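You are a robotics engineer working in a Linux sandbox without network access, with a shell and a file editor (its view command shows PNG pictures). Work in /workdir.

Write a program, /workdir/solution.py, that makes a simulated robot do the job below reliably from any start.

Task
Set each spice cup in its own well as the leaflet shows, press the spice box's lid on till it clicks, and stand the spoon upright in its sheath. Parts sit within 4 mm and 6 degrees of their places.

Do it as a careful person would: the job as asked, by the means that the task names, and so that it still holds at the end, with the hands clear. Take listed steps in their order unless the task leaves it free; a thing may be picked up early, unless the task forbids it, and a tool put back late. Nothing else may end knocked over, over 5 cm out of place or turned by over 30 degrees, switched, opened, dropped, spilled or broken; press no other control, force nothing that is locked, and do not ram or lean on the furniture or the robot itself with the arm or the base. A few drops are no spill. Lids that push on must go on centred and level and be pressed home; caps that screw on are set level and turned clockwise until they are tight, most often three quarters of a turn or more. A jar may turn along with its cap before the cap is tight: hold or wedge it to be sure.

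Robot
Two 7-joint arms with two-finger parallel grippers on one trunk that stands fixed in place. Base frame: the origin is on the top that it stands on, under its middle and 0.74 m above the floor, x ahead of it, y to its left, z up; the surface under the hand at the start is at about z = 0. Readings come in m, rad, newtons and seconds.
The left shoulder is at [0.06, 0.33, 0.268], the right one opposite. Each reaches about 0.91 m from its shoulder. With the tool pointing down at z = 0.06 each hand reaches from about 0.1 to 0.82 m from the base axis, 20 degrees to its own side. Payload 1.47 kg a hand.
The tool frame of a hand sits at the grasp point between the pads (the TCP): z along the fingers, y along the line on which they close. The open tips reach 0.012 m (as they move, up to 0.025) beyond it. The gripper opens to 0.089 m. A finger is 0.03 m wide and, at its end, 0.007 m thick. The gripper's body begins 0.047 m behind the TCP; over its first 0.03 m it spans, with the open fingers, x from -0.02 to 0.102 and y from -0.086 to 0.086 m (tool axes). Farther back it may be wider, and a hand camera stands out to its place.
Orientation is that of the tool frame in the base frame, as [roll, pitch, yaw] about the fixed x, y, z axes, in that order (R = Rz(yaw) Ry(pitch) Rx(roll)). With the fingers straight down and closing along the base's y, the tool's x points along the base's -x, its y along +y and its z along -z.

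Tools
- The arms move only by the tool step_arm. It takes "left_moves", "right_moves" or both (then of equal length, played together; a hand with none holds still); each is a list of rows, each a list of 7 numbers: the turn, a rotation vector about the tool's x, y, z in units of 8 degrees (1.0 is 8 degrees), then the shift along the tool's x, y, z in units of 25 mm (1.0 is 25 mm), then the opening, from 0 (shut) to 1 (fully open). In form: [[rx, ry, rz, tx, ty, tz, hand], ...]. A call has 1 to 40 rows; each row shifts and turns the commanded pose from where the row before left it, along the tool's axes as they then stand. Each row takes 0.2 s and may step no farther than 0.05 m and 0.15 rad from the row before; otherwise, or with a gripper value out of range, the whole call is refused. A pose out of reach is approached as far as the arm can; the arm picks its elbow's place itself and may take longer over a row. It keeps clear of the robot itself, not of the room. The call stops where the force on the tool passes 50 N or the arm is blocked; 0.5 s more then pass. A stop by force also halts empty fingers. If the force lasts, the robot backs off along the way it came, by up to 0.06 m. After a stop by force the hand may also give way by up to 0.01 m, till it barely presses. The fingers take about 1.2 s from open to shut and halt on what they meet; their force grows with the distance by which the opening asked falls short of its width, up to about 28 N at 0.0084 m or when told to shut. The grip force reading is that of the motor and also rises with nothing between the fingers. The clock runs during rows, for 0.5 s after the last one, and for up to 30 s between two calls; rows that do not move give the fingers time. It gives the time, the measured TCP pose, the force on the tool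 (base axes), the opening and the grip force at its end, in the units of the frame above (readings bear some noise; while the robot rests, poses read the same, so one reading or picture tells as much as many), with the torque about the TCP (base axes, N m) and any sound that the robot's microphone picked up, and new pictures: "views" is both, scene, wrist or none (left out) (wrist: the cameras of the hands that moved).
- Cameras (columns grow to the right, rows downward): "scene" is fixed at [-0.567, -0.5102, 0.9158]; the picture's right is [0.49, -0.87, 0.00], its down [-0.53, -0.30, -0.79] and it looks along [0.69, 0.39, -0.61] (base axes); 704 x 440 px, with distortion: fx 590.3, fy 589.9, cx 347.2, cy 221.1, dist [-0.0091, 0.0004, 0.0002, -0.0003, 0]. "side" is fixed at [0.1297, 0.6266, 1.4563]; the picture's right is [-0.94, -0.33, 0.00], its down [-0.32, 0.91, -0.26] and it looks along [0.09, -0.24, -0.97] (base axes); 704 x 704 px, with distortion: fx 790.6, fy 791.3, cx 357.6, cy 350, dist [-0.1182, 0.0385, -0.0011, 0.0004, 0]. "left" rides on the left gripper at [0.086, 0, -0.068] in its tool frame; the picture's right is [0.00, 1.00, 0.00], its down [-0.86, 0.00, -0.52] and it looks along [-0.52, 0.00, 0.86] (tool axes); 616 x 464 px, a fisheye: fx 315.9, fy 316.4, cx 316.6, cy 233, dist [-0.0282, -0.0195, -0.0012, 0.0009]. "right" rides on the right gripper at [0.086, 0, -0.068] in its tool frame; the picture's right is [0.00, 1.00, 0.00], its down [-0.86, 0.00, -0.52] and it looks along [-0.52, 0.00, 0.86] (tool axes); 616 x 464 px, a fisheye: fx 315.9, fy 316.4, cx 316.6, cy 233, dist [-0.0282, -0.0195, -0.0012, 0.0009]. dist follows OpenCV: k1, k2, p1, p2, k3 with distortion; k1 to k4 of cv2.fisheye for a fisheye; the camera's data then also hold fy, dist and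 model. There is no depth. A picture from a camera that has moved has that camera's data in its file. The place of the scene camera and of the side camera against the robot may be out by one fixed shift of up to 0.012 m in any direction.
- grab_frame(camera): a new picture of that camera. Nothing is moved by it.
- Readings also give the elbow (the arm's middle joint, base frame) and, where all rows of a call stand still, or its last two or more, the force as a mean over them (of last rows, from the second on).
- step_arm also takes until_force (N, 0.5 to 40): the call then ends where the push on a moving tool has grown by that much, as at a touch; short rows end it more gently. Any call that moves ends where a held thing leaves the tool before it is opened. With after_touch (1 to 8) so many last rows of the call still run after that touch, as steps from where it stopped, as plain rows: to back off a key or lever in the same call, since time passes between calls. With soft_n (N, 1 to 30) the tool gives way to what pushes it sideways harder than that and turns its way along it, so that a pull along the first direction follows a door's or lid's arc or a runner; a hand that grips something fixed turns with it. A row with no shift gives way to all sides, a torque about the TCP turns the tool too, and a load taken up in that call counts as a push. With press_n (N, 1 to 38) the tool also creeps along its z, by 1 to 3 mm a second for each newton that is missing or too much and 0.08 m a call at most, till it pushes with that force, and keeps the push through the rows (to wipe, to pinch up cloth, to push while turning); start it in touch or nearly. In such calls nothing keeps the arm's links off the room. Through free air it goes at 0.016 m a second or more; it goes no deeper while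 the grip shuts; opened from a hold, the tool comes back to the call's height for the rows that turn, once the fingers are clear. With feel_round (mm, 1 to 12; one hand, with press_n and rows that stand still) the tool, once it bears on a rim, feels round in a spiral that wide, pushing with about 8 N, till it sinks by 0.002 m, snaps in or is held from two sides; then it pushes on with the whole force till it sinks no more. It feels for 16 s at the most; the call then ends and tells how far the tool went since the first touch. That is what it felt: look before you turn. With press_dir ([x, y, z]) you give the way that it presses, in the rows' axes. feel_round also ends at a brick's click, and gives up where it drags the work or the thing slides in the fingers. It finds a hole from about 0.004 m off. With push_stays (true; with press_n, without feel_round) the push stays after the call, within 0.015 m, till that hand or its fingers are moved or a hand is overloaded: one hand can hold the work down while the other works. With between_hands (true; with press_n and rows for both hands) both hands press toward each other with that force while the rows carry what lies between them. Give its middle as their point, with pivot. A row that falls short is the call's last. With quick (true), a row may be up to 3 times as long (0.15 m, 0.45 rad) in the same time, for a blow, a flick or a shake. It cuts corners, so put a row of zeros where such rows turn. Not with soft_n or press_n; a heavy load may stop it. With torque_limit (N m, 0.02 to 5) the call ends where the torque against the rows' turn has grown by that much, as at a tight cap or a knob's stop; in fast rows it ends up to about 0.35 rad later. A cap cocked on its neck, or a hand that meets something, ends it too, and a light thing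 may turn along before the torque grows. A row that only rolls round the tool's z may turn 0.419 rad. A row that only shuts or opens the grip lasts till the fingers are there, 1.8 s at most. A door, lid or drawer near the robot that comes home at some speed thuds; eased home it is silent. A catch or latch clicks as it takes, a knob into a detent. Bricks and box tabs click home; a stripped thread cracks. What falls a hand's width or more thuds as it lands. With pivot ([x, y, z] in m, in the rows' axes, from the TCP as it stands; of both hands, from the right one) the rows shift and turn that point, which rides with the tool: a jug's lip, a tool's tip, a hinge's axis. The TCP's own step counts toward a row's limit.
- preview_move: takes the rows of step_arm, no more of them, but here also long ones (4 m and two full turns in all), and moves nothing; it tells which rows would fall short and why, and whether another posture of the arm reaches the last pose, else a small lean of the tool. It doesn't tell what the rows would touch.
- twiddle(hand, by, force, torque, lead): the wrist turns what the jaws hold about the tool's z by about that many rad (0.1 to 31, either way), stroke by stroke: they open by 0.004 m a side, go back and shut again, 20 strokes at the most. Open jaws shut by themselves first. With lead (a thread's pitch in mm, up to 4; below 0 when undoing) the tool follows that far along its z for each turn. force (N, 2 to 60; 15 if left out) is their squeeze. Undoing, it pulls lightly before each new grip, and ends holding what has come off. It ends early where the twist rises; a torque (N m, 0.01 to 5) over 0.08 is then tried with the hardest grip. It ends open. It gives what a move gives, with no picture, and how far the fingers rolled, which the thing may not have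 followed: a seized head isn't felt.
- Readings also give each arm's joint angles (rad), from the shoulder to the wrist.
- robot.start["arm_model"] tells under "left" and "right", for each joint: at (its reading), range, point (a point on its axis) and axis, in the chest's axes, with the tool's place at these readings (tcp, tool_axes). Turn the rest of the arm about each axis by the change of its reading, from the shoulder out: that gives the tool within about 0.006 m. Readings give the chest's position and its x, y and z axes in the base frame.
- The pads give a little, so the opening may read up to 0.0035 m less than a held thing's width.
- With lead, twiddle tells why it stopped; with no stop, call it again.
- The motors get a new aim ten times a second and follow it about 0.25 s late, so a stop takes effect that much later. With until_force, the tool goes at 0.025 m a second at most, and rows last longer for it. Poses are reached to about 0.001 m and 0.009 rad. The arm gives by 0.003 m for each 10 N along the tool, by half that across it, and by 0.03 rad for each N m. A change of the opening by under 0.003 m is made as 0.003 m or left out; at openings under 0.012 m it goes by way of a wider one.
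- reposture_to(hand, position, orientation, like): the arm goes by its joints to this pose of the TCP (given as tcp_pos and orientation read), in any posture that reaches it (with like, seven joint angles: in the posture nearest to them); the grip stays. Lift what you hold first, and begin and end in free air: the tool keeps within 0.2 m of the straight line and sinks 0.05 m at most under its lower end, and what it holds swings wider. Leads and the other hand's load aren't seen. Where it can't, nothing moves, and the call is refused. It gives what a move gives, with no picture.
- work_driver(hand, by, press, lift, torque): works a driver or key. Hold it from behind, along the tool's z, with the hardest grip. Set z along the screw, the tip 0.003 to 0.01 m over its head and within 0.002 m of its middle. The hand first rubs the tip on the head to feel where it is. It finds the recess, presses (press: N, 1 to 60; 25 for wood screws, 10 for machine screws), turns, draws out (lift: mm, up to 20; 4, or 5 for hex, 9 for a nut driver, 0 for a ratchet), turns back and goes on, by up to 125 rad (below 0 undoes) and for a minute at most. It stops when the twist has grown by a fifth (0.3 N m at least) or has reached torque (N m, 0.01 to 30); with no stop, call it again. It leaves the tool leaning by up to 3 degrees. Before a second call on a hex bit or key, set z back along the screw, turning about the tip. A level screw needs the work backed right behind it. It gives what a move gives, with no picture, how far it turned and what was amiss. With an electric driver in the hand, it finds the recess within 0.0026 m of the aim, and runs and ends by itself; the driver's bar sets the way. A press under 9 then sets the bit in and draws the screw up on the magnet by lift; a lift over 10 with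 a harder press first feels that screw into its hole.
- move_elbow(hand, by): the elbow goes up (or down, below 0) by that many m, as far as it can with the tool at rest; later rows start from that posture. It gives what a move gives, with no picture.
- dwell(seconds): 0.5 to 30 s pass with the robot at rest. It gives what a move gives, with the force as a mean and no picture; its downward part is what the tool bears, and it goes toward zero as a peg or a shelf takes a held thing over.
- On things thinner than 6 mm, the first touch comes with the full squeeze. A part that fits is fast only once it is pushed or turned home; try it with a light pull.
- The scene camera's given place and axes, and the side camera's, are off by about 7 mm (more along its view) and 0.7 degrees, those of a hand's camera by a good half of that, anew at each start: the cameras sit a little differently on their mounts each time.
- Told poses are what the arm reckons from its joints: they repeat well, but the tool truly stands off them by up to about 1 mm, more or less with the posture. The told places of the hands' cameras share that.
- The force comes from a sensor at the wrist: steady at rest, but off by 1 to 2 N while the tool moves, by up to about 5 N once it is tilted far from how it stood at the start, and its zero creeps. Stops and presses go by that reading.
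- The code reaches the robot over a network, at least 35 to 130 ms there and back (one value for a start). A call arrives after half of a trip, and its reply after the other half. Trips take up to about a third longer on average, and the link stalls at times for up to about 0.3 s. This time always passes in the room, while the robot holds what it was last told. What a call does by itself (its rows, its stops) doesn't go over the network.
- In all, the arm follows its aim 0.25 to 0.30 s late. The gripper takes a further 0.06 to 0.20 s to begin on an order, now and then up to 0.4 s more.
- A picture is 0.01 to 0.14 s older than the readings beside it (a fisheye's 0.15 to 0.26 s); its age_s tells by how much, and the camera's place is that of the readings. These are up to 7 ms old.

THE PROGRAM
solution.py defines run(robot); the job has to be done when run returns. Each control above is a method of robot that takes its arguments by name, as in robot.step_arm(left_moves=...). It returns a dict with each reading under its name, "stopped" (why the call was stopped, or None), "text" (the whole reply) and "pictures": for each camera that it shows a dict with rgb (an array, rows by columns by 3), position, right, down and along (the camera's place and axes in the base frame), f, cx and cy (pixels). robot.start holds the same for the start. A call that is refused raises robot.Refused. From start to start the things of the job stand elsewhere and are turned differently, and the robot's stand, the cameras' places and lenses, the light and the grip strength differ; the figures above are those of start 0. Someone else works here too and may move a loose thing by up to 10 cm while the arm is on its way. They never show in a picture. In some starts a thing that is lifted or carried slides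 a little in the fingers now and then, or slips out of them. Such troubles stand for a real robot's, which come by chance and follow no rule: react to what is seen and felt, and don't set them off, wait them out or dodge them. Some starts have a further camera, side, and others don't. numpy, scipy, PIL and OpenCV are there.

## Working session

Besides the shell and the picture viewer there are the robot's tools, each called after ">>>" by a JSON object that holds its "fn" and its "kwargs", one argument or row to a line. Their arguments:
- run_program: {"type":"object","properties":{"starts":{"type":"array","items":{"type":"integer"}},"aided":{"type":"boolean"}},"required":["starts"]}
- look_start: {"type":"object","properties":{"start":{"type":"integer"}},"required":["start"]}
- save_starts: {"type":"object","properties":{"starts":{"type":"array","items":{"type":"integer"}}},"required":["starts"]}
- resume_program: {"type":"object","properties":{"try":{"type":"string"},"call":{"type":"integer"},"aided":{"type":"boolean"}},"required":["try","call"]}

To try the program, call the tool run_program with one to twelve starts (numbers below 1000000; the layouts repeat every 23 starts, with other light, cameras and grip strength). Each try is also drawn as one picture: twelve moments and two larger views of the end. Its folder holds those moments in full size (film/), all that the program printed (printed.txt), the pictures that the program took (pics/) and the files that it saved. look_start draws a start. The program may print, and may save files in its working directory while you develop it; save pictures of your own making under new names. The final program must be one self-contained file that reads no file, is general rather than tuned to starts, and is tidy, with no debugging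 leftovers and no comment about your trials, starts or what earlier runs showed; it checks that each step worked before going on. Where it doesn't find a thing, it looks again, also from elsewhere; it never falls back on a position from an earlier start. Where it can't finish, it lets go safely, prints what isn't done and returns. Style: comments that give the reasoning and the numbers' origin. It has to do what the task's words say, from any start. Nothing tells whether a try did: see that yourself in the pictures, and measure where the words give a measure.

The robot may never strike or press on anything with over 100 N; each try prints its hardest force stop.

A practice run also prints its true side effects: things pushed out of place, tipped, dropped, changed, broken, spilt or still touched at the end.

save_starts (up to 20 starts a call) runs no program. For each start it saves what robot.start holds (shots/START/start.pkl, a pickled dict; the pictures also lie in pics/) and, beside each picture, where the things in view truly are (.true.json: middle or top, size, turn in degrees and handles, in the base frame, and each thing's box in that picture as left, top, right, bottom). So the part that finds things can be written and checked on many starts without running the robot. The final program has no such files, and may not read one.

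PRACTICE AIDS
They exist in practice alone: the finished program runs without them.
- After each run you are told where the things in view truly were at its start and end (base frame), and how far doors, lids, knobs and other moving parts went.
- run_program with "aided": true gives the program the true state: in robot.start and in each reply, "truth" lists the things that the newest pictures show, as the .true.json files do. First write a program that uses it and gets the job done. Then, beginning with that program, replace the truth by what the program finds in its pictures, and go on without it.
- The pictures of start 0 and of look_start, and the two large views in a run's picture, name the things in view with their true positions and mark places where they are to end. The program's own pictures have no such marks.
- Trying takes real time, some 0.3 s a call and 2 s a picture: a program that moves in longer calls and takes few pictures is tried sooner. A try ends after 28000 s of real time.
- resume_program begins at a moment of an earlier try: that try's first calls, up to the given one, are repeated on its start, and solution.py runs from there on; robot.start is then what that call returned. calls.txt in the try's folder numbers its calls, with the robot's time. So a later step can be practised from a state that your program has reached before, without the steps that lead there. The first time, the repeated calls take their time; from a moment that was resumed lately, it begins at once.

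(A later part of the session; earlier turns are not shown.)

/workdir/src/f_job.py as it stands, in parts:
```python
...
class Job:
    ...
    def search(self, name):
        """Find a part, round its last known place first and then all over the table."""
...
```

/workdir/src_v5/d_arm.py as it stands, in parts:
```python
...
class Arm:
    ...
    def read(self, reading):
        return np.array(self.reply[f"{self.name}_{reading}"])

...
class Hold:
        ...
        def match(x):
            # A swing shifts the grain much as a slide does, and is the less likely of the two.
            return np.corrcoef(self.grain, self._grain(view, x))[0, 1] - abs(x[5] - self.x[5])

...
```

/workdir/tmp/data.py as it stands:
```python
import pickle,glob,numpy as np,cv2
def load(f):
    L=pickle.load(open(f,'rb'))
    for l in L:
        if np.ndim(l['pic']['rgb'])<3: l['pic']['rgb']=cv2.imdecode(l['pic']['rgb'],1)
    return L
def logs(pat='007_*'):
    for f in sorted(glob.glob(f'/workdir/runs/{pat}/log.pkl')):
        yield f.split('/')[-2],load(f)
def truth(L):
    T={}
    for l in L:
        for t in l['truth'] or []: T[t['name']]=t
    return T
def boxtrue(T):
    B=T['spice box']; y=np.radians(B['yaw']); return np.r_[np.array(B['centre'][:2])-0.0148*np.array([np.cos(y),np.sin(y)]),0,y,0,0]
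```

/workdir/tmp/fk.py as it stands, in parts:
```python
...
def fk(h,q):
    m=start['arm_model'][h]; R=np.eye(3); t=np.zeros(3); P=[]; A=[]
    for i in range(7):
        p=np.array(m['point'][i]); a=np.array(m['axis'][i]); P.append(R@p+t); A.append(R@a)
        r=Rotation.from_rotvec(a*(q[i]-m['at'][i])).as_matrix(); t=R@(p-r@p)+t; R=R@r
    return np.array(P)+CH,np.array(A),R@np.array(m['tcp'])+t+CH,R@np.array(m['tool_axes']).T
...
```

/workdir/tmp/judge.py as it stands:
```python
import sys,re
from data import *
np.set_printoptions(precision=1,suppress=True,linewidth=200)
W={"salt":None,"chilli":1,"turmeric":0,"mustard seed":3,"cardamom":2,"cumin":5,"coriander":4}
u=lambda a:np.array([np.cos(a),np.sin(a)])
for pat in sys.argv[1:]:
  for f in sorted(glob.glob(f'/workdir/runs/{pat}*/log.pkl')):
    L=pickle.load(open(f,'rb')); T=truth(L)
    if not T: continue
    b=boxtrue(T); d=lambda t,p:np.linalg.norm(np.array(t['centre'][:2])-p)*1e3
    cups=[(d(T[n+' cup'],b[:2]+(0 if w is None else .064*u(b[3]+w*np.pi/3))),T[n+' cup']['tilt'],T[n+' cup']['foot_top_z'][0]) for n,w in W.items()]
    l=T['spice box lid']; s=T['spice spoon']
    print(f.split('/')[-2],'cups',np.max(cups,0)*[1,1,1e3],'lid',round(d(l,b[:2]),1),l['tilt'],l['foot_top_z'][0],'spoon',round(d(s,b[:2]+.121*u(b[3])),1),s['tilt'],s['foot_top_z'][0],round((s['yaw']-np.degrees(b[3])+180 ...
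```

>>> {"fn": "run_program", "kwargs": {
  "starts": [225,212,213,214,215,216,217,218,219,220,221,222],
  "aided": true
}}

```text
start 225: the program ran to its end; ended at 612 s after 345 calls; force stops 0; side effects: none; picture: runs/042_start225/film.png
truly, at the start (base frame, m): spice box middle [0.334, 0.082, 0.02], turned -46.0 degrees; salt cup middle [0.523, 0.573, 0.021], turned -62.0 degrees; turmeric cup middle [0.104, -0.036, 0.021], turned -9.0 degrees; chilli cup middle [0.078, 0.079, 0.021], turned 128.0 degrees; cardamom cup middle [0.322, 0.34, 0.021], turned -113.0 degrees; mustard seed cup middle [0.025, -0.131, 0.021], turned 120.0 degrees; coriander cup middle [0.194, -0.125, 0.021], turned -11.0 degrees; cumin cup middle [0.206, 0.211, 0.021], turned -56.0 degrees; spice spoon middle [0.602, 0.396, 0.055], turned -162.0 degrees; spice box lid middle [0.527, 0.229, 0.027], turned -140.0 degrees; leaflet middle [0.581, -0.042, 0.133], turned -134.0 degrees; spoon stand middle [0.602, 0.396, 0.014], turned -162.0 degrees
truly, at the end (base frame, m): spice box middle [0.334, 0.082, 0.02], turned -46.0 degrees; salt cup middle [0.324, 0.093, 0.025], turned -131.0 degrees; turmeric cup middle [0.367, 0.047, 0.025], turned 105.0 degrees; chilli cup middle [0.385, 0.107, 0.025], turned 65.0 degrees; cardamom cup middle [0.342, 0.154, 0.025], turned 161.0 degrees; mustard seed cup middle [0.278, 0.139, 0.025], turned 155.0 degrees; coriander cup middle [0.261, 0.078, 0.025], turned -54.0 degrees; cumin cup middle [0.306, 0.031, 0.025], turned -138.0 degrees; spice spoon middle [0.407, 0.006, 0.055], turned -46.0 degrees; spice box lid middle [0.324, 0.093, 0.049], turned -170.0 degrees; second socket switch middle [0.316, -0.458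, 0.407], turned to -7.0 degrees (shut -7.0, open 7.0)
truly, parts that move: second socket switch turns from -7 (shut) to 7 (open) degrees: -7 at the start, -7 to -7 on the way, -7 at the end
cpu 45  1 setbacks

start 212: the program ran to its end; ended at 534 s after 303 calls; force stops 0; side effects: none; picture: runs/042_start212/film.png
truly, at the start (base frame, m): spice box middle [0.419, 0.118, 0.02], turned -138.0 degrees; salt cup middle [0.527, 0.517, 0.021], turned 85.0 degrees; turmeric cup middle [0.203, 0.071, 0.021], turned -65.0 degrees; chilli cup middle [0.398, 0.373, 0.021], turned -124.0 degrees; cardamom cup middle [0.274, 0.458, 0.021], turned 152.0 degrees; mustard seed cup middle [0.327, -0.075, 0.021], turned -25.0 degrees; coriander cup middle [0.314, 0.261, 0.021], turned -140.0 degrees; cumin cup middle [0.233, 0.161, 0.021], turned -144.0 degrees; spice spoon middle [0.602, 0.48, 0.055], turned -116.0 degrees; spice box lid middle [0.716, 0.353, 0.027], turned 128.0 degrees; leaflet middle [0.593, -0.042, 0.133], turned -135.0 degrees; spoon stand middle [0.602, 0.48, 0.014], turned -116.0 degrees
truly, at the end (base frame, m): spice box middle [0.419, 0.118, 0.02], turned -138.0 degrees; salt cup middle [0.43, 0.127, 0.025], turned 32.0 degrees; turmeric cup middle [0.383, 0.084, 0.025], turned 31.0 degrees; chilli cup middle [0.443, 0.065, 0.025], turned 160.0 degrees; cardamom cup middle [0.491, 0.108, 0.025], turned 103.0 degrees; mustard seed cup middle [0.477, 0.172, 0.025], turned -19.0 degrees; coriander cup middle [0.417, 0.19, 0.025], turned 159.0 degrees; cumin cup middle [0.369, 0.146, 0.025], turned -145.0 degrees; spice spoon middle [0.341, 0.048, 0.055], turned -138.0 degrees; spice box lid middle [0.43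, 0.128, 0.049], turned 77.0 degrees; second socket switch middle [0.316, -0.458, 0.407], turned to -7.0 degrees (shut -7.0, open 7.0)
truly, parts that move: second socket switch turns from -7 (shut) to 7 (open) degrees: -7 at the start, -7 to -7 on the way, -7 at the end
cpu 37  1 setbacks

start 213: the program ran to its end; ended at 561 s after 321 calls; force stops 0; side effects: none; picture: runs/042_start213/film.png
truly, at the start (base frame, m): spice box middle [0.364, 0.141, 0.02], turned -135.0 degrees; salt cup middle [0.422, 0.396, 0.021], turned 100.0 degrees; turmeric cup middle [0.204, 0.001, 0.021], turned -54.0 degrees; chilli cup middle [0.191, 0.289, 0.021], turned -86.0 degrees; cardamom cup middle [0.286, 0.356, 0.021], turned -52.0 degrees; mustard seed cup middle [0.274, -0.059, 0.021], turned -71.0 degrees; coriander cup middle [0.105, 0.207, 0.021], turned 103.0 degrees; cumin cup middle [0.149, 0.089, 0.021], turned 128.0 degrees; spice spoon middle [0.719, 0.421, 0.055], turned -106.0 degrees; spice box lid middle [0.585, 0.298, 0.027], turned -138.0 degrees; leaflet middle [0.567, -0.046, 0.133], turned -134.0 degrees; spoon stand middle [0.719, 0.421, 0.014], turned -106.0 degrees
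truly, at the end (base frame, m): spice box middle [0.364, 0.141, 0.02], turned -135.0 degrees; salt cup middle [0.374, 0.151, 0.025], turned 60.0 degrees; turmeric cup middle [0.328, 0.105, 0.025], turned 42.0 degrees; chilli cup middle [0.391, 0.089, 0.025], turned -130.0 degrees; cardamom cup middle [0.437, 0.134, 0.025], turned -71.0 degrees; mustard seed cup middle [0.419, 0.197, 0.025], turned -68.0 degrees; coriander cup middle [0.358, 0.213, 0.025], turned 97.0 degrees; cumin cup middle [0.313, 0.168, 0.025], turned 169.0 degrees; spice spoon middle [0.289, 0.065, 0.055], turned -135.0 degrees; spice box lid middle [0.374, 0.151, 0.049], turned -164.0 degrees; second socket switch middle [0.316, -0.458, 0.407], turned to -7.0 degrees (shut -7.0, open 7.0)
truly, parts that move: second socket switch turns from -7 (shut) to 7 (open) degrees: -7 at the start, -7 to -7 on the way, -7 at the end
cpu 41  0 setbacks

start 214: the program ran to its end; ended at 551 s after 324 calls; force stops 0; side effects: none; picture: runs/042_start214/film.png
truly, at the start (base frame, m): spice box middle [0.406, 0.144, 0.02], turned 147.0 degrees; salt cup middle [0.446, 0.402, 0.021], turned 49.0 degrees; turmeric cup middle [0.065, -0.124, 0.021], turned 171.0 degrees; chilli cup middle [0.167, 0.261, 0.021], turned 25.0 degrees; cardamom cup middle [0.306, 0.387, 0.021], turned 6.0 degrees; mustard seed cup middle [0.274, 0.285, 0.021], turned -52.0 degrees; coriander cup middle [0.285, -0.012, 0.021], turned 8.0 degrees; cumin cup middle [0.128, 0.025, 0.021], turned -141.0 degrees; spice spoon middle [0.514, 0.544, 0.055], turned -148.0 degrees; spice box lid middle [0.598, 0.3, 0.027], turned -135.0 degrees; leaflet middle [0.586, -0.038, 0.133], turned -134.0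 degrees; spoon stand middle [0.514, 0.544, 0.014], turned -148.0 degrees
truly, at the end (base frame, m): spice box middle [0.406, 0.144, 0.02], turned 147.0 degrees; salt cup middle [0.418, 0.137, 0.025], turned 10.0 degrees; turmeric cup middle [0.364, 0.171, 0.025], turned -84.0 degrees; chilli cup middle [0.361, 0.108, 0.025], turned 101.0 degrees; cardamom cup middle [0.415, 0.073, 0.025], turned -98.0 degrees; mustard seed cup middle [0.473, 0.102, 0.025], turned -69.0 degrees; coriander cup middle [0.475, 0.166, 0.025], turned -22.0 degrees; cumin cup middle [0.422, 0.201, 0.025], turned -78.0 degrees; spice spoon middle [0.316, 0.202, 0.055], turned 147.0 degrees; spice box lid middle [0.418, 0.137, 0.049], turned -161.0 degrees; second socket switch middle [0.316, -0.458, 0.407], turned to -7.0 degrees (shut -7.0, open 7.0)
truly, parts that move: second socket switch turns from -7 (shut) to 7 (open) degrees: -7 at the start, -7 to -7 on the way, -7 at the end
cpu 41  0 setbacks

start 215: the program ran to its end; ended at 584 s after 345 calls; force stops 0; side effects: none; picture: runs/042_start215/film.png
truly, at the start (base frame, m): spice box middle [0.376, 0.123, 0.02], turned -121.0 degrees; salt cup middle [0.411, 0.552, 0.021], turned 5.0 degrees; turmeric cup middle [0.281, -0.077, 0.021], turned -38.0 degrees; chilli cup middle [0.204, 0.217, 0.021], turned -134.0 degrees; cardamom cup middle [0.275, 0.443, 0.021], turned 40.0 degrees; mustard seed cup middle [0.249, 0.276, 0.021], turned -142.0 degrees; coriander cup middle [0.192, -0.112, 0.021], turned -179.0 degrees; cumin cup middle [0.236, -0.014, 0.021], turned 39.0 degrees; spice spoon middle [0.565, 0.527, 0.055], turned -169.0 degrees; spice box lid middle [0.591, 0.283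, 0.027], turned -132.0 degrees; leaflet middle [0.593, -0.042, 0.133], turned -135.0 degrees; spoon stand middle [0.565, 0.527, 0.014], turned -169.0 degrees
truly, at the end (base frame, m): spice box middle [0.376, 0.123, 0.02], turned -121.0 degrees; salt cup middle [0.384, 0.135, 0.025], turned -57.0 degrees; turmeric cup middle [0.351, 0.081, 0.025], turned -73.0 degrees; chilli cup middle [0.414, 0.079, 0.025], turned -71.0 degrees; cardamom cup middle [0.447, 0.133, 0.025], turned 11.0 degrees; mustard seed cup middle [0.418, 0.19, 0.025], turned -77.0 degrees; coriander cup middle [0.353, 0.192, 0.025], turned -111.0 degrees; cumin cup middle [0.319, 0.136, 0.025], turned 143.0 degrees; spice spoon middle [0.32, 0.032, 0.055], turned -120.0 degrees; spice box lid middle [0.384, 0.136, 0.049], turned -164.0 degrees; second socket switch middle [0.316, -0.458, 0.407], turned to -7.0 degrees (shut -7.0, open 7.0)
truly, parts that move: second socket switch turns from -7 (shut) to 7 (open) degrees: -7 at the start, -7 to -7 on the way, -7 at the end
cpu 44  1 setbacks

start 216: the program ran to its end; ended at 578 s after 334 calls; force stops 0; side effects: none; picture: runs/042_start216/film.png
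truly, at the start (base frame, m): spice box middle [0.391, 0.15, 0.02], turned -141.0 degrees; salt cup middle [0.588, 0.62, 0.021], turned -104.0 degrees; turmeric cup middle [0.294, -0.067, 0.021], turned 117.0 degrees; chilli cup middle [0.12, 0.018, 0.021], turned -132.0 degrees; cardamom cup middle [0.356, 0.443, 0.021], turned 20.0 degrees; mustard seed cup middle [0.267, 0.275, 0.021], turned -89.0 degrees; coriander cup middle [0.18, 0.087, 0.021], turned 9.0 degrees; cumin cup middle [0.253, 0.008, 0.021], turned 156.0 degrees; spice spoon middle [0.476, 0.49, 0.055], turned -161.0 degrees; spice box lid middle [0.598, 0.3, 0.027], turned -135.0 degrees; leaflet middle [0.56, -0.043, 0.133], turned -135.0 degrees; spoon stand middle [0.476, 0.49, 0.014], turned -161.0 degrees
truly, at the end (base frame, m): spice box middle [0.391, 0.15, 0.02], turned -141.0 degrees; salt cup middle [0.402, 0.16, 0.025], turned -155.0 degrees; turmeric cup middle [0.353, 0.12, 0.025], turned 50.0 degrees; chilli cup middle [0.412, 0.097, 0.025], turned 163.0 degrees; cardamom cup middle [0.463, 0.136, 0.025], turned 8.0 degrees; mustard seed cup middle [0.453, 0.199, 0.025], turned -43.0 degrees; coriander cup middle [0.392, 0.222, 0.025], turned -9.0 degrees; cumin cup middle [0.343, 0.182, 0.025], turned 148.0 degrees; spice spoon middle [0.307, 0.084, 0.055], turned -140.0 degrees; spice box lid middle [0.402, 0.159, 0.049], turned -159.0 degrees; second socket switch middle [0.316, -0.458, 0.407], turned to -7.0 degrees (shut -7.0, open 7.0); spoon stand middle [0.476, 0.49, 0.014], turned -161.0 degrees
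truly, parts that move: second socket switch turns from -7 (shut) to 7 (open) degrees: -7 at the start, -7 to -7 on the way, -7 at the end
cpu 44  2 setbacks

start 217: the program ran to its end; ended at 582 s after 344 calls; force stops 0; side effects: none; picture: runs/042_start217/film.png
truly, at the start (base frame, m): spice box middle [0.345, 0.162, 0.02], turned 135.0 degrees; salt cup middle [0.394, 0.483, 0.021], turned 160.0 degrees; turmeric cup middle [0.043, 0.145, 0.021], turned -38.0 degrees; chilli cup middle [0.18, 0.055, 0.021], turned 167.0 degrees; cardamom cup middle [0.663, 0.406, 0.021], turned -48.0 degrees; mustard seed cup middle [0.087, -0.16, 0.021], turned 20.0 degrees; coriander cup middle [0.193, 0.325, 0.021], turned 70.0 degrees; cumin cup middle [0.219, -0.142, 0.021], turned 16.0 degrees; spice spoon middle [0.661, 0.501, 0.055], turned -145.0 degrees; spice box lid middle [0.55, 0.301, 0.027], turned -137.0 degrees; leaflet middle [0.557, -0.063, 0.133], turned -135.0 degrees; spoon stand middle [0.661, 0.501, 0.014], turned -145.0 degrees
truly, at the end (base frame, m): spice box middle [0.345, 0.162, 0.02], turned 135.0 degrees; salt cup middle [0.355, 0.151, 0.025], turned 104.0 degrees; turmeric cup middle [0.31, 0.198, 0.025], turned -30.0 degrees; chilli cup middle [0.293, 0.136, 0.025], turned -122.0 degrees; cardamom cup middle [0.339, 0.09, 0.025], turned 169.0 degrees; mustard seed cup middle [0.401, 0.108, 0.025], turned 75.0 degrees; coriander cup middle [0.417, 0.169, 0.025], turned 87.0 degrees; cumin cup middle [0.372, 0.214, 0.025], turned 26.0 degrees; spice spoon middle [0.268, 0.237, 0.055], turned 136.0 degrees; spice box lid middle [0.355, 0.152, 0.049], turned -165.0 degrees; second socket switch middle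 [0.316, -0.458, 0.407], turned to -7.0 degrees (shut -7.0, open 7.0)
truly, parts that move: second socket switch turns from -7 (shut) to 7 (open) degrees: -7 at the start, -7 to -7 on the way, -7 at the end
cpu 41  0 setbacks

start 218: the program ran to its end; ended at 583 s after 351 calls; force stops 0; side effects: none; picture: runs/042_start218/film.png
truly, at the start (base frame, m): spice box middle [0.345, 0.175, 0.02], turned -136.0 degrees; salt cup middle [0.194, 0.254, 0.021], turned 113.0 degrees; turmeric cup middle [0.103, -0.162, 0.021], turned -69.0 degrees; chilli cup middle [0.203, 0.063, 0.021], turned -76.0 degrees; cardamom cup middle [0.425, 0.356, 0.021], turned 0.0 degrees; mustard seed cup middle [0.154, -0.077, 0.021], turned 3.0 degrees; coriander cup middle [0.333, -0.056, 0.021], turned 49.0 degrees; cumin cup middle [0.132, 0.141, 0.021], turned 66.0 degrees; spice spoon middle [0.571, 0.516, 0.055], turned -167.0 degrees; spice box lid middle [0.598, 0.3, 0.027], turned -135.0 degrees; leaflet middle [0.577, -0.043, 0.133], turned -133.0 degrees; spoon stand middle [0.571, 0.516, 0.014], turned -167.0 degrees
truly, at the end (base frame, m): spice box middle [0.345, 0.175, 0.02], turned -136.0 degrees; salt cup middle [0.355, 0.184, 0.025], turned 117.0 degrees; turmeric cup middle [0.308, 0.141, 0.025], turned 11.0 degrees; chilli cup middle [0.371, 0.123, 0.025], turned -78.0 degrees; cardamom cup middle [0.418, 0.168, 0.025], turned -18.0 degrees; mustard seed cup middle [0.401, 0.23, 0.025], turned -7.0 degrees; coriander cup middle [0.34, 0.247, 0.025], turned 108.0 degrees; cumin cup middle [0.294, 0.203, 0.025], turned 61.0 degrees; spice spoon middle [0.267, 0.101, 0.055], turned -136.0 degrees; spice box lid middle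 [0.355, 0.185, 0.049], turned -158.0 degrees; second socket switch middle [0.316, -0.458, 0.407], turned to -7.0 degrees (shut -7.0, open 7.0)
truly, parts that move: second socket switch turns from -7 (shut) to 7 (open) degrees: -7 at the start, -7 to -7 on the way, -7 at the end
cpu 42  0 setbacks

start 219: the program ran to its end; ended at 676 s after 395 calls; force stops 0; side effects: none; picture: runs/042_start219/film.png
truly, at the start (base frame, m): spice box middle [0.4, 0.14, 0.02], turned -132.0 degrees; salt cup middle [0.371, 0.473, 0.021], turned -8.0 degrees; turmeric cup middle [0.073, -0.142, 0.021], turned -1.0 degrees; chilli cup middle [0.351, -0.066, 0.021], turned -35.0 degrees; cardamom cup middle [0.197, 0.268, 0.021], turned 128.0 degrees; mustard seed cup middle [0.193, -0.029, 0.021], turned -118.0 degrees; coriander cup middle [0.144, 0.057, 0.021], turned -8.0 degrees; cumin cup middle [0.075, 0.176, 0.021], turned -11.0 degrees; spice spoon middle [0.607, 0.541, 0.055], turned -98.0 degrees; spice box lid middle [0.607, 0.298, 0.027], turned -135.0 degrees; leaflet middle [0.56, -0.069, 0.133], turned -136.0 degrees; spoon stand middle [0.607, 0.541, 0.014], turned -98.0 degrees
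truly, at the end (base frame, m): spice box middle [0.4, 0.14, 0.02], turned -132.0 degrees; salt cup middle [0.41, 0.151, 0.025], turned -57.0 degrees; turmeric cup middle [0.367, 0.103, 0.025], turned -23.0 degrees; chilli cup middle [0.431, 0.09, 0.025], turned 22.0 degrees; cardamom cup middle [0.474, 0.137, 0.025], turned 143.0 degrees; mustard seed cup middle [0.453, 0.198, 0.025], turned -130.0 degrees; coriander cup middle [0.39, 0.211, 0.025], turned 24.0 degrees; cumin cup middle [0.348, 0.164, 0.025], turned 20.0 degrees; spice spoon middle [0.33, 0.061, 0.055], turned -132.0 degrees; spice box lid middle [0.41, 0.151, 0.049], turned -159.0 degrees; second socket switch middle [0.316, -0.458, 0.407], turned to -7.0 degrees (shut -7.0, open 7.0)
truly, parts that move: second socket switch turns from -7 (shut) to 7 (open) degrees: -7 at the start, -7 to -7 on the way, -7 at the end
cpu 49  3 setbacks

start 220: the program ran to its end; ended at 564 s after 334 calls; force stops 0; side effects: none; picture: runs/042_start220/film.png
truly, at the start (base frame, m): spice box middle [0.429, 0.149, 0.02], turned -119.0 degrees; salt cup middle [0.338, 0.332, 0.021], turned 162.0 degrees; turmeric cup middle [0.308, 0.011, 0.021], turned -135.0 degrees; chilli cup middle [0.175, 0.036, 0.021], turned -38.0 degrees; cardamom cup middle [0.379, 0.521, 0.021], turned -15.0 degrees; mustard seed cup middle [0.043, -0.149, 0.021], turned -165.0 degrees; coriander cup middle [0.176, 0.241, 0.021], turned -68.0 degrees; cumin cup middle [0.083, 0.054, 0.021], turned -149.0 degrees; spice spoon middle [0.504, 0.432, 0.055], turned -164.0 degrees; spice box lid middle [0.642, 0.321, 0.027], turned -140.0 degrees; leaflet middle [0.593, -0.042, 0.133], turned -135.0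 degrees; spoon stand middle [0.504, 0.432, 0.014], turned -164.0 degrees
truly, at the end (base frame, m): spice box middle [0.429, 0.149, 0.02], turned -119.0 degrees; salt cup middle [0.437, 0.161, 0.025], turned 137.0 degrees; turmeric cup middle [0.405, 0.105, 0.025], turned -139.0 degrees; chilli cup middle [0.469, 0.106, 0.025], turned -18.0 degrees; cardamom cup middle [0.5, 0.162, 0.025], turned -47.0 degrees; mustard seed cup middle [0.468, 0.218, 0.025], turned 164.0 degrees; coriander cup middle [0.404, 0.216, 0.025], turned -89.0 degrees; cumin cup middle [0.372, 0.16, 0.025], turned 163.0 degrees; spice spoon middle [0.378, 0.056, 0.055], turned -119.0 degrees; spice box lid middle [0.437, 0.162, 0.049], turned -163.0 degrees; second socket switch middle [0.316, -0.458, 0.407], turned to -7.0 degrees (shut -7.0, open 7.0)
truly, parts that move: second socket switch turns from -7 (shut) to 7 (open) degrees: -7 at the start, -7 to -7 on the way, -7 at the end
cpu 43  1 setbacks

start 221: the program ran to its end; ended at 576 s after 332 calls; force stops 0; side effects: none; picture: runs/042_start221/film.png
truly, at the start (base frame, m): spice box middle [0.373, 0.126, 0.02], turned -137.0 degrees; salt cup middle [0.485, 0.537, 0.021], turned -108.0 degrees; turmeric cup middle [0.09, -0.161, 0.021], turned -110.0 degrees; chilli cup middle [0.251, 0.012, 0.021], turned 50.0 degrees; cardamom cup middle [0.288, 0.326, 0.021], turned -14.0 degrees; mustard seed cup middle [0.27, -0.136, 0.021], turned 45.0 degrees; coriander cup middle [0.136, 0.142, 0.021], turned 106.0 degrees; cumin cup middle [0.143, -0.076, 0.021], turned -119.0 degrees; spice spoon middle [0.623, 0.507, 0.055], turned -140.0 degrees; spice box lid middle [0.566, 0.306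, 0.027], turned -140.0 degrees; leaflet middle [0.536, -0.074, 0.133], turned -136.0 degrees; spoon stand middle [0.623, 0.507, 0.014], turned -140.0 degrees
truly, at the end (base frame, m): spice box middle [0.373, 0.126, 0.02], turned -137.0 degrees; salt cup middle [0.385, 0.136, 0.025], turned -165.0 degrees; turmeric cup middle [0.337, 0.092, 0.025], turned 171.0 degrees; chilli cup middle [0.399, 0.073, 0.025], turned 71.0 degrees; cardamom cup middle [0.445, 0.117, 0.025], turned -32.0 degrees; mustard seed cup middle [0.431, 0.179, 0.025], turned 56.0 degrees; coriander cup middle [0.37, 0.199, 0.025], turned 66.0 degrees; cumin cup middle [0.322, 0.155, 0.025], turned -74.0 degrees; spice spoon middle [0.295, 0.053, 0.055], turned -137.0 degrees; spice box lid middle [0.384, 0.136, 0.049], turned -168.0 degrees; second socket switch middle [0.316, -0.458, 0.407], turned to -7.0 degrees (shut -7.0, open 7.0)
truly, parts that move: second socket switch turns from -7 (shut) to 7 (open) degrees: -7 at the start, -7 to -7 on the way, -7 at the end
cpu 41  0 setbacks

start 222: the program ran to its end; ended at 552 s after 326 calls; force stops 0; side effects: none; picture: runs/042_start222/film.png
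truly, at the start (base frame, m): spice box middle [0.388, 0.142, 0.02], turned -136.0 degrees; salt cup middle [0.35, 0.455, 0.021], turned -131.0 degrees; turmeric cup middle [0.105, -0.039, 0.021], turned -11.0 degrees; chilli cup middle [0.159, 0.04, 0.021], turned 5.0 degrees; cardamom cup middle [0.264, 0.325, 0.021], turned 172.0 degrees; mustard seed cup middle [0.3, -0.079, 0.021], turned 27.0 degrees; coriander cup middle [0.16, 0.235, 0.021], turned -37.0 degrees; cumin cup middle [0.156, -0.106, 0.021], turned -58.0 degrees; spice spoon middle [0.503, 0.549, 0.055], turned -168.0 degrees; spice box lid middle [0.598, 0.301, 0.027], turned -135.0 degrees; leaflet middle [0.576, -0.049, 0.133], turned -136.0 degrees; spoon stand middle [0.503, 0.549, 0.014], turned -168.0 degrees
truly, at the end (base frame, m): spice box middle [0.388, 0.142, 0.02], turned -136.0 degrees; salt cup middle [0.398, 0.152, 0.025], turned 178.0 degrees; turmeric cup middle [0.353, 0.108, 0.025], turned 14.0 degrees; chilli cup middle [0.414, 0.09, 0.025], turned 42.0 degrees; cardamom cup middle [0.461, 0.134, 0.025], turned 157.0 degrees; mustard seed cup middle [0.446, 0.198, 0.025], turned 33.0 degrees; coriander cup middle [0.383, 0.214, 0.025], turned -69.0 degrees; cumin cup middle [0.338, 0.17, 0.025], turned 10.0 degrees; spice spoon middle [0.312, 0.069, 0.055], turned -136.0 degrees; spice box lid middle [0.399, 0.152, 0.049], turned -159.0 degrees; second socket switch middle [0.316, -0.458, 0.407], turned to -7.0 degrees (shut -7.0, open 7.0); spoon stand middle [0.503, 0.549, 0.014], turned -168.0 degrees
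truly, parts that move: second socket switch turns from -7 (shut) to 7 (open) degrees: -7 at the start, -7 to -7 on the way, -7 at the end
cpu 40  0 setbacks
```

```bash
cd /workdir/tmp; python judge.py 042; for r in ../runs/042_*; do echo $(basename $r) $(grep -h Setback $r/out.txt | cut -c1-70 | tr '\n' ' '); done
```

```text
042_start212 cups [1.7 0.  4. ] lid 0.1 0 0.022 spoon 1.4 0 0.004 0
042_start213 cups [1.7 0.  4. ] lid 0.7 0 0.022 spoon 0.9 0 0.004 0
042_start214 cups [1.3 0.  4. ] lid 1.1 0 0.022 spoon 0.9 0 0.004 0
042_start215 cups [1.7 0.  4. ] lid 0.5 0 0.022 spoon 1.3 0 0.004 1
042_start216 cups [1. 0. 4.] lid 0.6 0 0.022 spoon 1.7 0 0.004 1
042_start217 cups [1.7 0.  4. ] lid 0.7 0 0.022 spoon 1.9 1 0.004 1
042_start218 cups [1.6 0.  4. ] lid 0.7 0 0.022 spoon 1.6 0 0.004 0
042_start219 cups [1.6 0.  4. ] lid 0.1 0 0.022 spoon 1.1 1 0.004 0
042_start220 cups [1.3 0.  4. ] lid 0.8 0 0.022 spoon 0.5 0 0.004 0
042_start221 cups [1.2 0.  4. ] lid 0.2 0 0.022 spoon 0.7 0 0.004 0
042_start222 cups [1.8 0.  4. ] lid 0.5 0 0.022 spoon 0.9 0 0.004 0
042_start225 cups [1.4 0.  4. ] lid 0.5 0 0.022 spoon 0.9 0 0.004 0
042_start212 [116] Setback: the turmeric slipped out of the fingers.
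042_start213
042_start214
042_start215 [252] Setback: the coriander slipped out of the fingers.
042_start216 [66] Setback: the salt is not where it was. [220] Setback: the cumin slipped out of the fingers.
042_start217
042_start218
042_start219 [195] Setback: the cardamom is not where it was. [236] Setback: the cumin slipped out of the fingers. [275] Setback: the cumin slipped out of the fingers.
042_start220 [110] Setback: the turmeric is not where it was.
042_start221
042_start222
042_start225 [181] Setback: the cardamom is not where it was.
```

```bash
cd /workdir/tmp; cat fk2.py; python fk2.py 042 2>&1 | cut -c1-200 | tail -14
```

```text
from fk import *
import re,os
rows=[]
for d in sorted(glob.glob('/workdir/runs/0[2-9]*')):
    run=os.path.basename(d)
    if run<sys.argv[1] or not os.path.exists(d+'/out.txt'): continue
    R_=[]
    for l in open(d+'/out.txt'):
        m=re.match(r'\[(\d+)\]    (\S+) r t=\S+ p=(\[.*?\]).*J=(\[.*?\])',l)
        if not m: continue
        q=eval(m.group(4)); P,A,tcp,R=fk('right',q); p=np.array(eval(m.group(3)))
        lean=np.degrees(np.arcsin(-R[2,0])); tw=np.degrees(wrap(np.arctan2(R[0,1],-R[1,1])-np.arctan2(*(p-P[0])[1::-1])))
        pts=np.array([P[2],P[3],P[4]-.3425*A[4]]); g=.555-pts[:,:2]@TO_WALL
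        R_.append((g.min(),f"{run[:3]}_{run[9:]} {m.group(1)} {m.group(2)[-28:]} lean {lean:.0f} tw {tw:.0f} head {np.degrees(np.arctan2(*(p-P[0])[1::-1])):.0f} reach {distance(p,P[0]):.2f} z {p[2]:.2f} gaps {g.round(2)} {q}"))
    if R_: rows.append(min(R_))
for g,s in sorted(rows)[:16]: print(s)
print(len(rows), np.percentile([r[0] for r in rows],[10,25,50,75]))
042_214 127 seat_cup/fetch/approach/go lean 9 tw -27 head 87 reach 0.22 z 0.16 gaps [0.18 0.2  0.23] [1.3, -0.8, 0.2, 2.9, 0.2, 1.2, 0.3]
042_213 57 h/arm_for/use/park/travel/go lean -0 tw -2 head 25 reach 0.26 z 0.34 gaps [0.21 0.21 0.18] [1.1, -0.8, -0.4, 2.3, -0.3, 1.6, 0.4]
042_217 57 h/arm_for/use/park/travel/go lean -0 tw -2 head 25 reach 0.26 z 0.34 gaps [0.21 0.21 0.18] [1.1, -0.8, -0.4, 2.3, -0.3, 1.6, 0.4]
042_222 56 h/arm_for/use/park/travel/go lean -0 tw -2 head 25 reach 0.26 z 0.34 gaps [0.21 0.21 0.18] [1.1, -0.8, -0.4, 2.3, -0.3, 1.6, 0.4]
042_220 146 seat_cup/fetch/approach/go lean 10 tw -40 head 90 reach 0.20 z 0.15 gaps [0.19 0.21 0.25] [1.2, -0.9, 0.3, 2.9, 0.3, 1.3, 0.4]
042_221 118 etch/set_aside/carry/lift/go lean 9 tw -16 head 80 reach 0.17 z 0.16 gaps [0.19 0.2  0.22] [1.2, -0.9, 0.1, 2.9, 0.1, 1.3, 0.1]
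042_218 132 seat_cup/fetch/approach/go lean 9 tw 0 head 75 reach 0.20 z 0.15 gaps [0.19 0.21 0.24] [1.2, -0.8, 0.1, 2.9, 0.1, 1.2, -0.1]
042_215 56 h/arm_for/use/park/travel/go lean -0 tw -2 head 25 reach 0.26 z 0.34 gaps [0.23 0.22 0.2 ] [1.0, -0.8, -0.4, 2.3, -0.3, 1.6, 0.3]
042_212 16 ep/use/park/travel/square_up lean -2 tw -2 head 76 reach 0.34 z 0.34 gaps [0.21 0.23 0.24] [1.3, -0.5, 0.0, 2.2, 0.0, 1.4, -0.0]
042_216 15 ep/use/park/travel/square_up lean -2 tw -2 head 76 reach 0.34 z 0.34 gaps [0.21 0.23 0.24] [1.3, -0.5, 0.0, 2.2, 0.0, 1.4, -0.0]
042_219 14 ep/use/park/travel/square_up lean 3 tw -2 head 76 reach 0.33 z 0.34 gaps [0.21 0.23 0.24] [1.3, -0.5, 0.0, 2.2, 0.0, 1.5, -0.0]
042_225 108 cup/fetch/approach/square_up lean 3 tw -0 head 75 reach 0.30 z 0.17 gaps [0.21 0.23 0.26] [1.3, -0.5, 0.0, 2.7, 0.0, 1.0, -0.0]
12 [0.1836 0.1836 0.1907 0.2102]
```

```bash
cd /workdir/tmp; cat fk.py; cat > fk3.py <<'E'
from fk import *
import re,os
def pts(side,q):
    P,A,tcp,R=fk(side,q)
    chain=[P[1],P[3],P[4]-.3425*A[4],P[5],P[6],tcp-0.06*R[:,2]]
    return np.vstack([np.linspace(a,b,12) for a,b in zip(chain,chain[1:])])
pole=np.array([[-0.017-.245*(z-.1),0,z] for z in np.arange(.1,1,.02)])
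for d in sorted(glob.glob(f'/workdir/runs/{sys.argv[1]}*')):
    Q={}; best=(9,''); bp=(9,'')
    for l in open(d+'/out.txt'):
        m=re.match(r'\[(\d+)\]    (\S+) ([lr]) t=\S+ p=(\[.*?\]).*J=(\[.*?\])',l)
        if not m: continue
        s={'l':'left','r':'right'}[m.group(3)]; Q[s]=pts(s,eval(m.group(5)))
        tag=f'{m.group(1)} {m.group(3)} {m.group(2)[-22:]}'
        bp=min(bp,(np.linalg.norm(Q[s][:,None]-pole,axis=2).min(),tag))
        if len(Q)==2: best=min(best,(np.linalg.norm(Q['left'][:,None]-Q['right'],axis=2).min(),tag))
    print(d[-8:],'arms %.2f %s'%best,'| pole %.2f %s'%bp)
E
python fk3.py 042
```

```text
from lib import *
start=pickle.load(open(glob.glob('/workdir/shots/*/start.pkl')[0],'rb')); CH=np.array(start['chest position'])
def fk(h,q):
    m=start['arm_model'][h]; R=np.eye(3); t=np.zeros(3); P=[]; A=[]
    for i in range(7):
        p=np.array(m['point'][i]); a=np.array(m['axis'][i]); P.append(R@p+t); A.append(R@a)
        r=Rotation.from_rotvec(a*(q[i]-m['at'][i])).as_matrix(); t=R@(p-r@p)+t; R=R@r
    return np.array(P)+CH,np.array(A),R@np.array(m['tcp'])+t+CH,R@np.array(m['tool_axes']).T
if __name__=='__main__':
    import re,os
    print(start['arm_model']['right'])
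    for d in sorted(glob.glob('/workdir/runs/0[2-9]*')):
        run=os.path.basename(d)
        if run<'028' or not os.path.exists(d+'/out.txt'): continue
        last=-99
        for l in open(d+'/out.txt'):
            m=re.match(r'\[(\d+)\]    (\S+) (.) t=\S+ p=(\[.*?\]).*J=(\[.*?\])',l)
            if not m: continue
            h={'l':'left','r':'right'}[m.group(3)]; q=eval(m.group(5)); P,A,tcp,R=fk(h,q); p=np.array(eval(m.group(4)))
            lean=np.degrees(np.arcsin(-R[2,0])); tw=np.degrees(wrap(np.arctan2(R[0,1],-R[1,1])-np.arctan2(*(p-P[0])[1::-1])))
            gap=.555-(P[3:6,:2]@TO_WALL).max()
            if (lean<-45 or gap<.12) and int(m.group(1))>last+8:
                last=int(m.group(1)); print(run[:3],run[9:],last,h[0],'lean %d tw %d reach %.2f wr %.2f gap %.2f ez %.2f'%(lean,tw,distance(p,P[0]),distance(P[5],P[0]),gap,P[3,2]),q,'STOP' if 'block' in l else '')
start212 arms 0.12 119 l ar/look_down/travel/go | pole 0.20 129 l at_cup/fetch/take/feel
start213 arms 0.14 30 l _down/travel/square_up | pole 0.19 204 l at_cup/fetch/take/feel
start214 arms 0.12 28 l _down/travel/square_up | pole 0.13 129 r seat_cup/fetch/take/go
start215 arms 0.14 30 l _down/travel/square_up | pole 0.19 107 l at_cup/fetch/take/feel
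start216 arms 0.11 223 l ar/look_down/travel/go | pole 0.14 103 l at_cup/fetch/take/feel
start217 arms 0.14 31 l _down/travel/square_up | pole 0.12 111 l at_cup/fetch/take/feel
start218 arms 0.14 29 l _down/travel/square_up | pole 0.17 182 r at_cup/fetch/take/feel
start219 arms 0.04 260 l m_for/use/park/rise/go | pole 0.13 230 l seat_cup/fetch/take/go
start220 arms 0.14 28 l _down/travel/square_up | pole 0.10 217 l at_cup/fetch/take/feel
start221 arms 0.14 29 l _down/travel/square_up | pole 0.18 235 l at_cup/fetch/take/feel
start222 arms 0.14 30 l _down/travel/square_up | pole 0.13 117 r at_cup/fetch/take/feel
start225 arms 0.14 31 l _down/travel/square_up | pole 0.12 85 l seat_cup/fetch/take/go
```

```bash
cd /workdir/tmp; python - <<'E'
from fk import *
np.set_printoptions(precision=2,suppress=True)
import re
L=open('/workdir/runs/042_start213/out.txt').read().split('\n')
for key,s in (('[30]    ','left'),('[18]    ','right')):
    for l in L:
        if l.startswith(key):
            print(l[:200]); q=eval(re.search(r'J=(\[.*?\])',l).group(1)); P,A,tcp,R=fk(s,q); print(np.c_[P,A]); print(tcp)
E
grep -n '^\[2[56][0-9]\]    ' ../runs/042_start219/out.txt | cut -c1-190 | sed -n 4,14p
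```

```text
[30]    prepare/calibrate/look_down/travel/square_up l t=52.2 p=[0.179, 0.0758, 0.3293] w=0.0888 F=[-0.2, 0.1, 0.1] J=[1.1, -0.7, 0.0, 2.3, 0.0, 1.5, -0.0]  
[[ 0.06  0.33  0.27  0.    0.   -1.  ]
 [ 0.06  0.33  0.27  0.89  0.45  0.  ]
 [-0.03  0.5   0.49  0.29 -0.57 -0.76]
 [-0.01  0.46  0.53  0.89  0.45  0.  ]
 [ 0.15  0.16  0.59 -0.45  0.89  0.03]
 [ 0.15  0.16  0.59  0.89  0.45 -0.  ]
 [ 0.19  0.08  0.5  -0.02  0.04  1.  ]]
[0.19 0.08 0.35]
[18]    prepare/sweep/use/go r t=32.0 p=[0.3144, -0.2767, 0.5198] w=0.0888 F=[0.1, -0.1, -0.1] J=[0.3, -0.5, -0.1, 1.6, -0.0, 2.0, 0.1]  
[[ 0.06 -0.33  0.27  0.    0.    1.  ]
 [ 0.06 -0.33  0.27 -0.3   0.96  0.  ]
 [-0.07 -0.37  0.52 -0.46 -0.14  0.88]
 [-0.03 -0.36  0.55 -0.21  0.98  0.05]
 [ 0.24 -0.32  0.77  0.88  0.17  0.45]
 [ 0.24 -0.32  0.77 -0.21  0.98  0.05]
 [ 0.31 -0.3   0.68  0.03  0.06 -1.  ]]
[ 0.32 -0.29  0.53]
301:[254]    seat_cup/fetch/set_aside/carry/go l t=434.9 p=[0.2231, -0.0344, 0.102] w=0.0504 F=[-0.3, 0.6, -0.7] J=[1.1, 0.2, 0.1, 2.2, -0.0, 1.1, 0.0]  
302:[255]    seat_cup/fetch/set_aside/go l t=436.2 p=[0.2214, -0.0359, 0.0813] w=0.0504 F=[0.2, 1.0, -0.6] J=[1.1, 0.2, 0.1, 2.2, -0.0, 1.0, 0.0]  
303:[256]    seat_cup/fetch/set_aside/lower/feel l t=439.6 p=[0.223, -0.0349, 0.0459] w=0.0504 F=[0.4, 1.1, 0.2] J=[1.1, 0.3, 0.0, 2.3, -0.0, 0.9, 0.0] stopped in row 14 (left hand): the for
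305:[257]    seat_cup/fetch/set_aside/let_go/grip l t=441.1 p=[0.223, -0.035, 0.0458] w=0.0697 F=[0.1, 1.0, -0.3] J=[1.1, 0.3, 0.0, 2.2, -0.0, 0.9, 0.0]  
306:[258]    seat_cup/fetch/set_aside/let_go/go l t=442.9 p=[0.2261, -0.0416, 0.0751] w=0.0697 F=[-0.1, 1.0, 0.4] J=[1.1, 0.2, 0.0, 2.2, -0.0, 1.0, 0.0]  
307:[259]    seat_cup/fetch/approach/arm_for/use/park/rise/go l t=444.3 p=[0.2325, -0.0575, 0.1376] w=0.0697 F=[-0.1, 0.9, 0.2] J=[1.1, 0.2, 0.0, 2.1, -0.0, 1.2, 0.0]  
308:[260]    seat_cup/fetch/approach/arm_for/use/park/rise/go l t=446.4 p=[0.233, -0.0568, 0.3402] w=0.0697 F=[0.1, -0.3, 0.2] J=[1.1, -0.2, 0.1, 1.9, 0.0, 1.4, -0.0]  
309:[261]    seat_cup/fetch/approach/arm_for/use/park/travel/go l t=452.0 p=[0.2002, 0.5719, 0.3395] w=0.0697 F=[-0.1, 0.0, 0.3] J=[-0.0, -0.9, -0.6, 2.3, -0.5, 1.7, 0.6]  
310:[262]    seat_cup/fetch/approach/arm_for/use/park/square_up l t=453.9 p=[0.2005, 0.572, 0.3392] w=0.0697 F=[-0.3, -0.1, 0.1] J=[-1.0, -0.7, -0.0, 2.3, -0.0, 1.5, 0.0]  
311:[263]    seat_cup/fetch/approach/arm_for/use/go l t=454.9 p=[0.1552, 0.5935, 0.3999] w=0.0697 F=[0.1, 0.4, -0.2] J=[-1.1, -0.6, -0.1, 2.1, -0.1, 1.7, 0.1]  
312:[264]    seat_cup/fetch/approach/rise/go r t=455.8 p=[0.3009, -0.2623, 0.5194] w=0.0559 F=[-0.4, -0.2, 0.0] J=[0.6, -0.5, -0.1, 1.6, -0.1, 2.0, 0.1]  
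```

```bash
cd /workdir/tmp; sed -i 's/P\[4\]-.3425\*A\[4\]/P[4]-.3425*A[4]*(1 if side=="right" else -1)/' fk3.py; python fk3.py 042; python fk3.py 035
```

```text
start212 arms 0.27 15 r sweep/use/park/rise/go | pole 0.20 129 l at_cup/fetch/take/feel
start213 arms 0.26 14 r sweep/use/park/rise/go | pole 0.19 204 l at_cup/fetch/take/feel
start214 arms 0.26 12 r sweep/use/park/rise/go | pole 0.13 129 r seat_cup/fetch/take/go
start215 arms 0.28 12 r prepare/sweep/go | pole 0.19 107 l at_cup/fetch/take/feel
start216 arms 0.28 12 r prepare/sweep/go | pole 0.14 103 l at_cup/fetch/take/feel
start217 arms 0.28 13 r prepare/sweep/go | pole 0.14 109 l seat_cup/fetch/take/go
start218 arms 0.27 13 r sweep/use/park/rise/go | pole 0.17 182 r at_cup/fetch/take/feel
start219 arms 0.27 260 l m_for/use/park/rise/go | pole 0.16 112 r seat_cup/fetch/take/go
start220 arms 0.27 12 r sweep/use/park/rise/go | pole 0.10 217 l at_cup/fetch/take/feel
start221 arms 0.27 124 r m_for/use/park/rise/go | pole 0.18 211 r at_cup/fetch/take/feel
start222 arms 0.26 14 r sweep/use/park/rise/go | pole 0.13 117 r at_cup/fetch/take/feel
start225 arms 0.27 15 r sweep/use/park/rise/go | pole 0.12 85 l seat_cup/fetch/take/go
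start130 arms 0.27 10 r prepare/sweep/go | pole 0.13 177 r at_cup/fetch/take/feel
start131 arms 0.28 13 r prepare/sweep/go | pole 0.21 128 r /fetch/search/sweep/go
start132 arms 0.26 365 l m_for/use/park/rise/go | pole 0.16 256 l seat_cup/fetch/take/go
start133 arms 0.25 337 r /park/travel/square_up | pole 0.12 190 r at_cup/fetch/take/grip
start134 arms 0.27 253 l arch/look_near/rise/go | pole 0.12 189 r seat_cup/fetch/take/go
start135 arms 0.26 13 r sweep/use/park/rise/go | pole 0.14 306 r at_cup/fetch/take/feel
start136 arms 0.28 11 r prepare/sweep/go | pole 0.16 185 r seat_cup/fetch/take/go
start137 arms 0.27 226 l _cup/fetch/approach/go | pole 0.19 618 r n/look_round/travel/go
```

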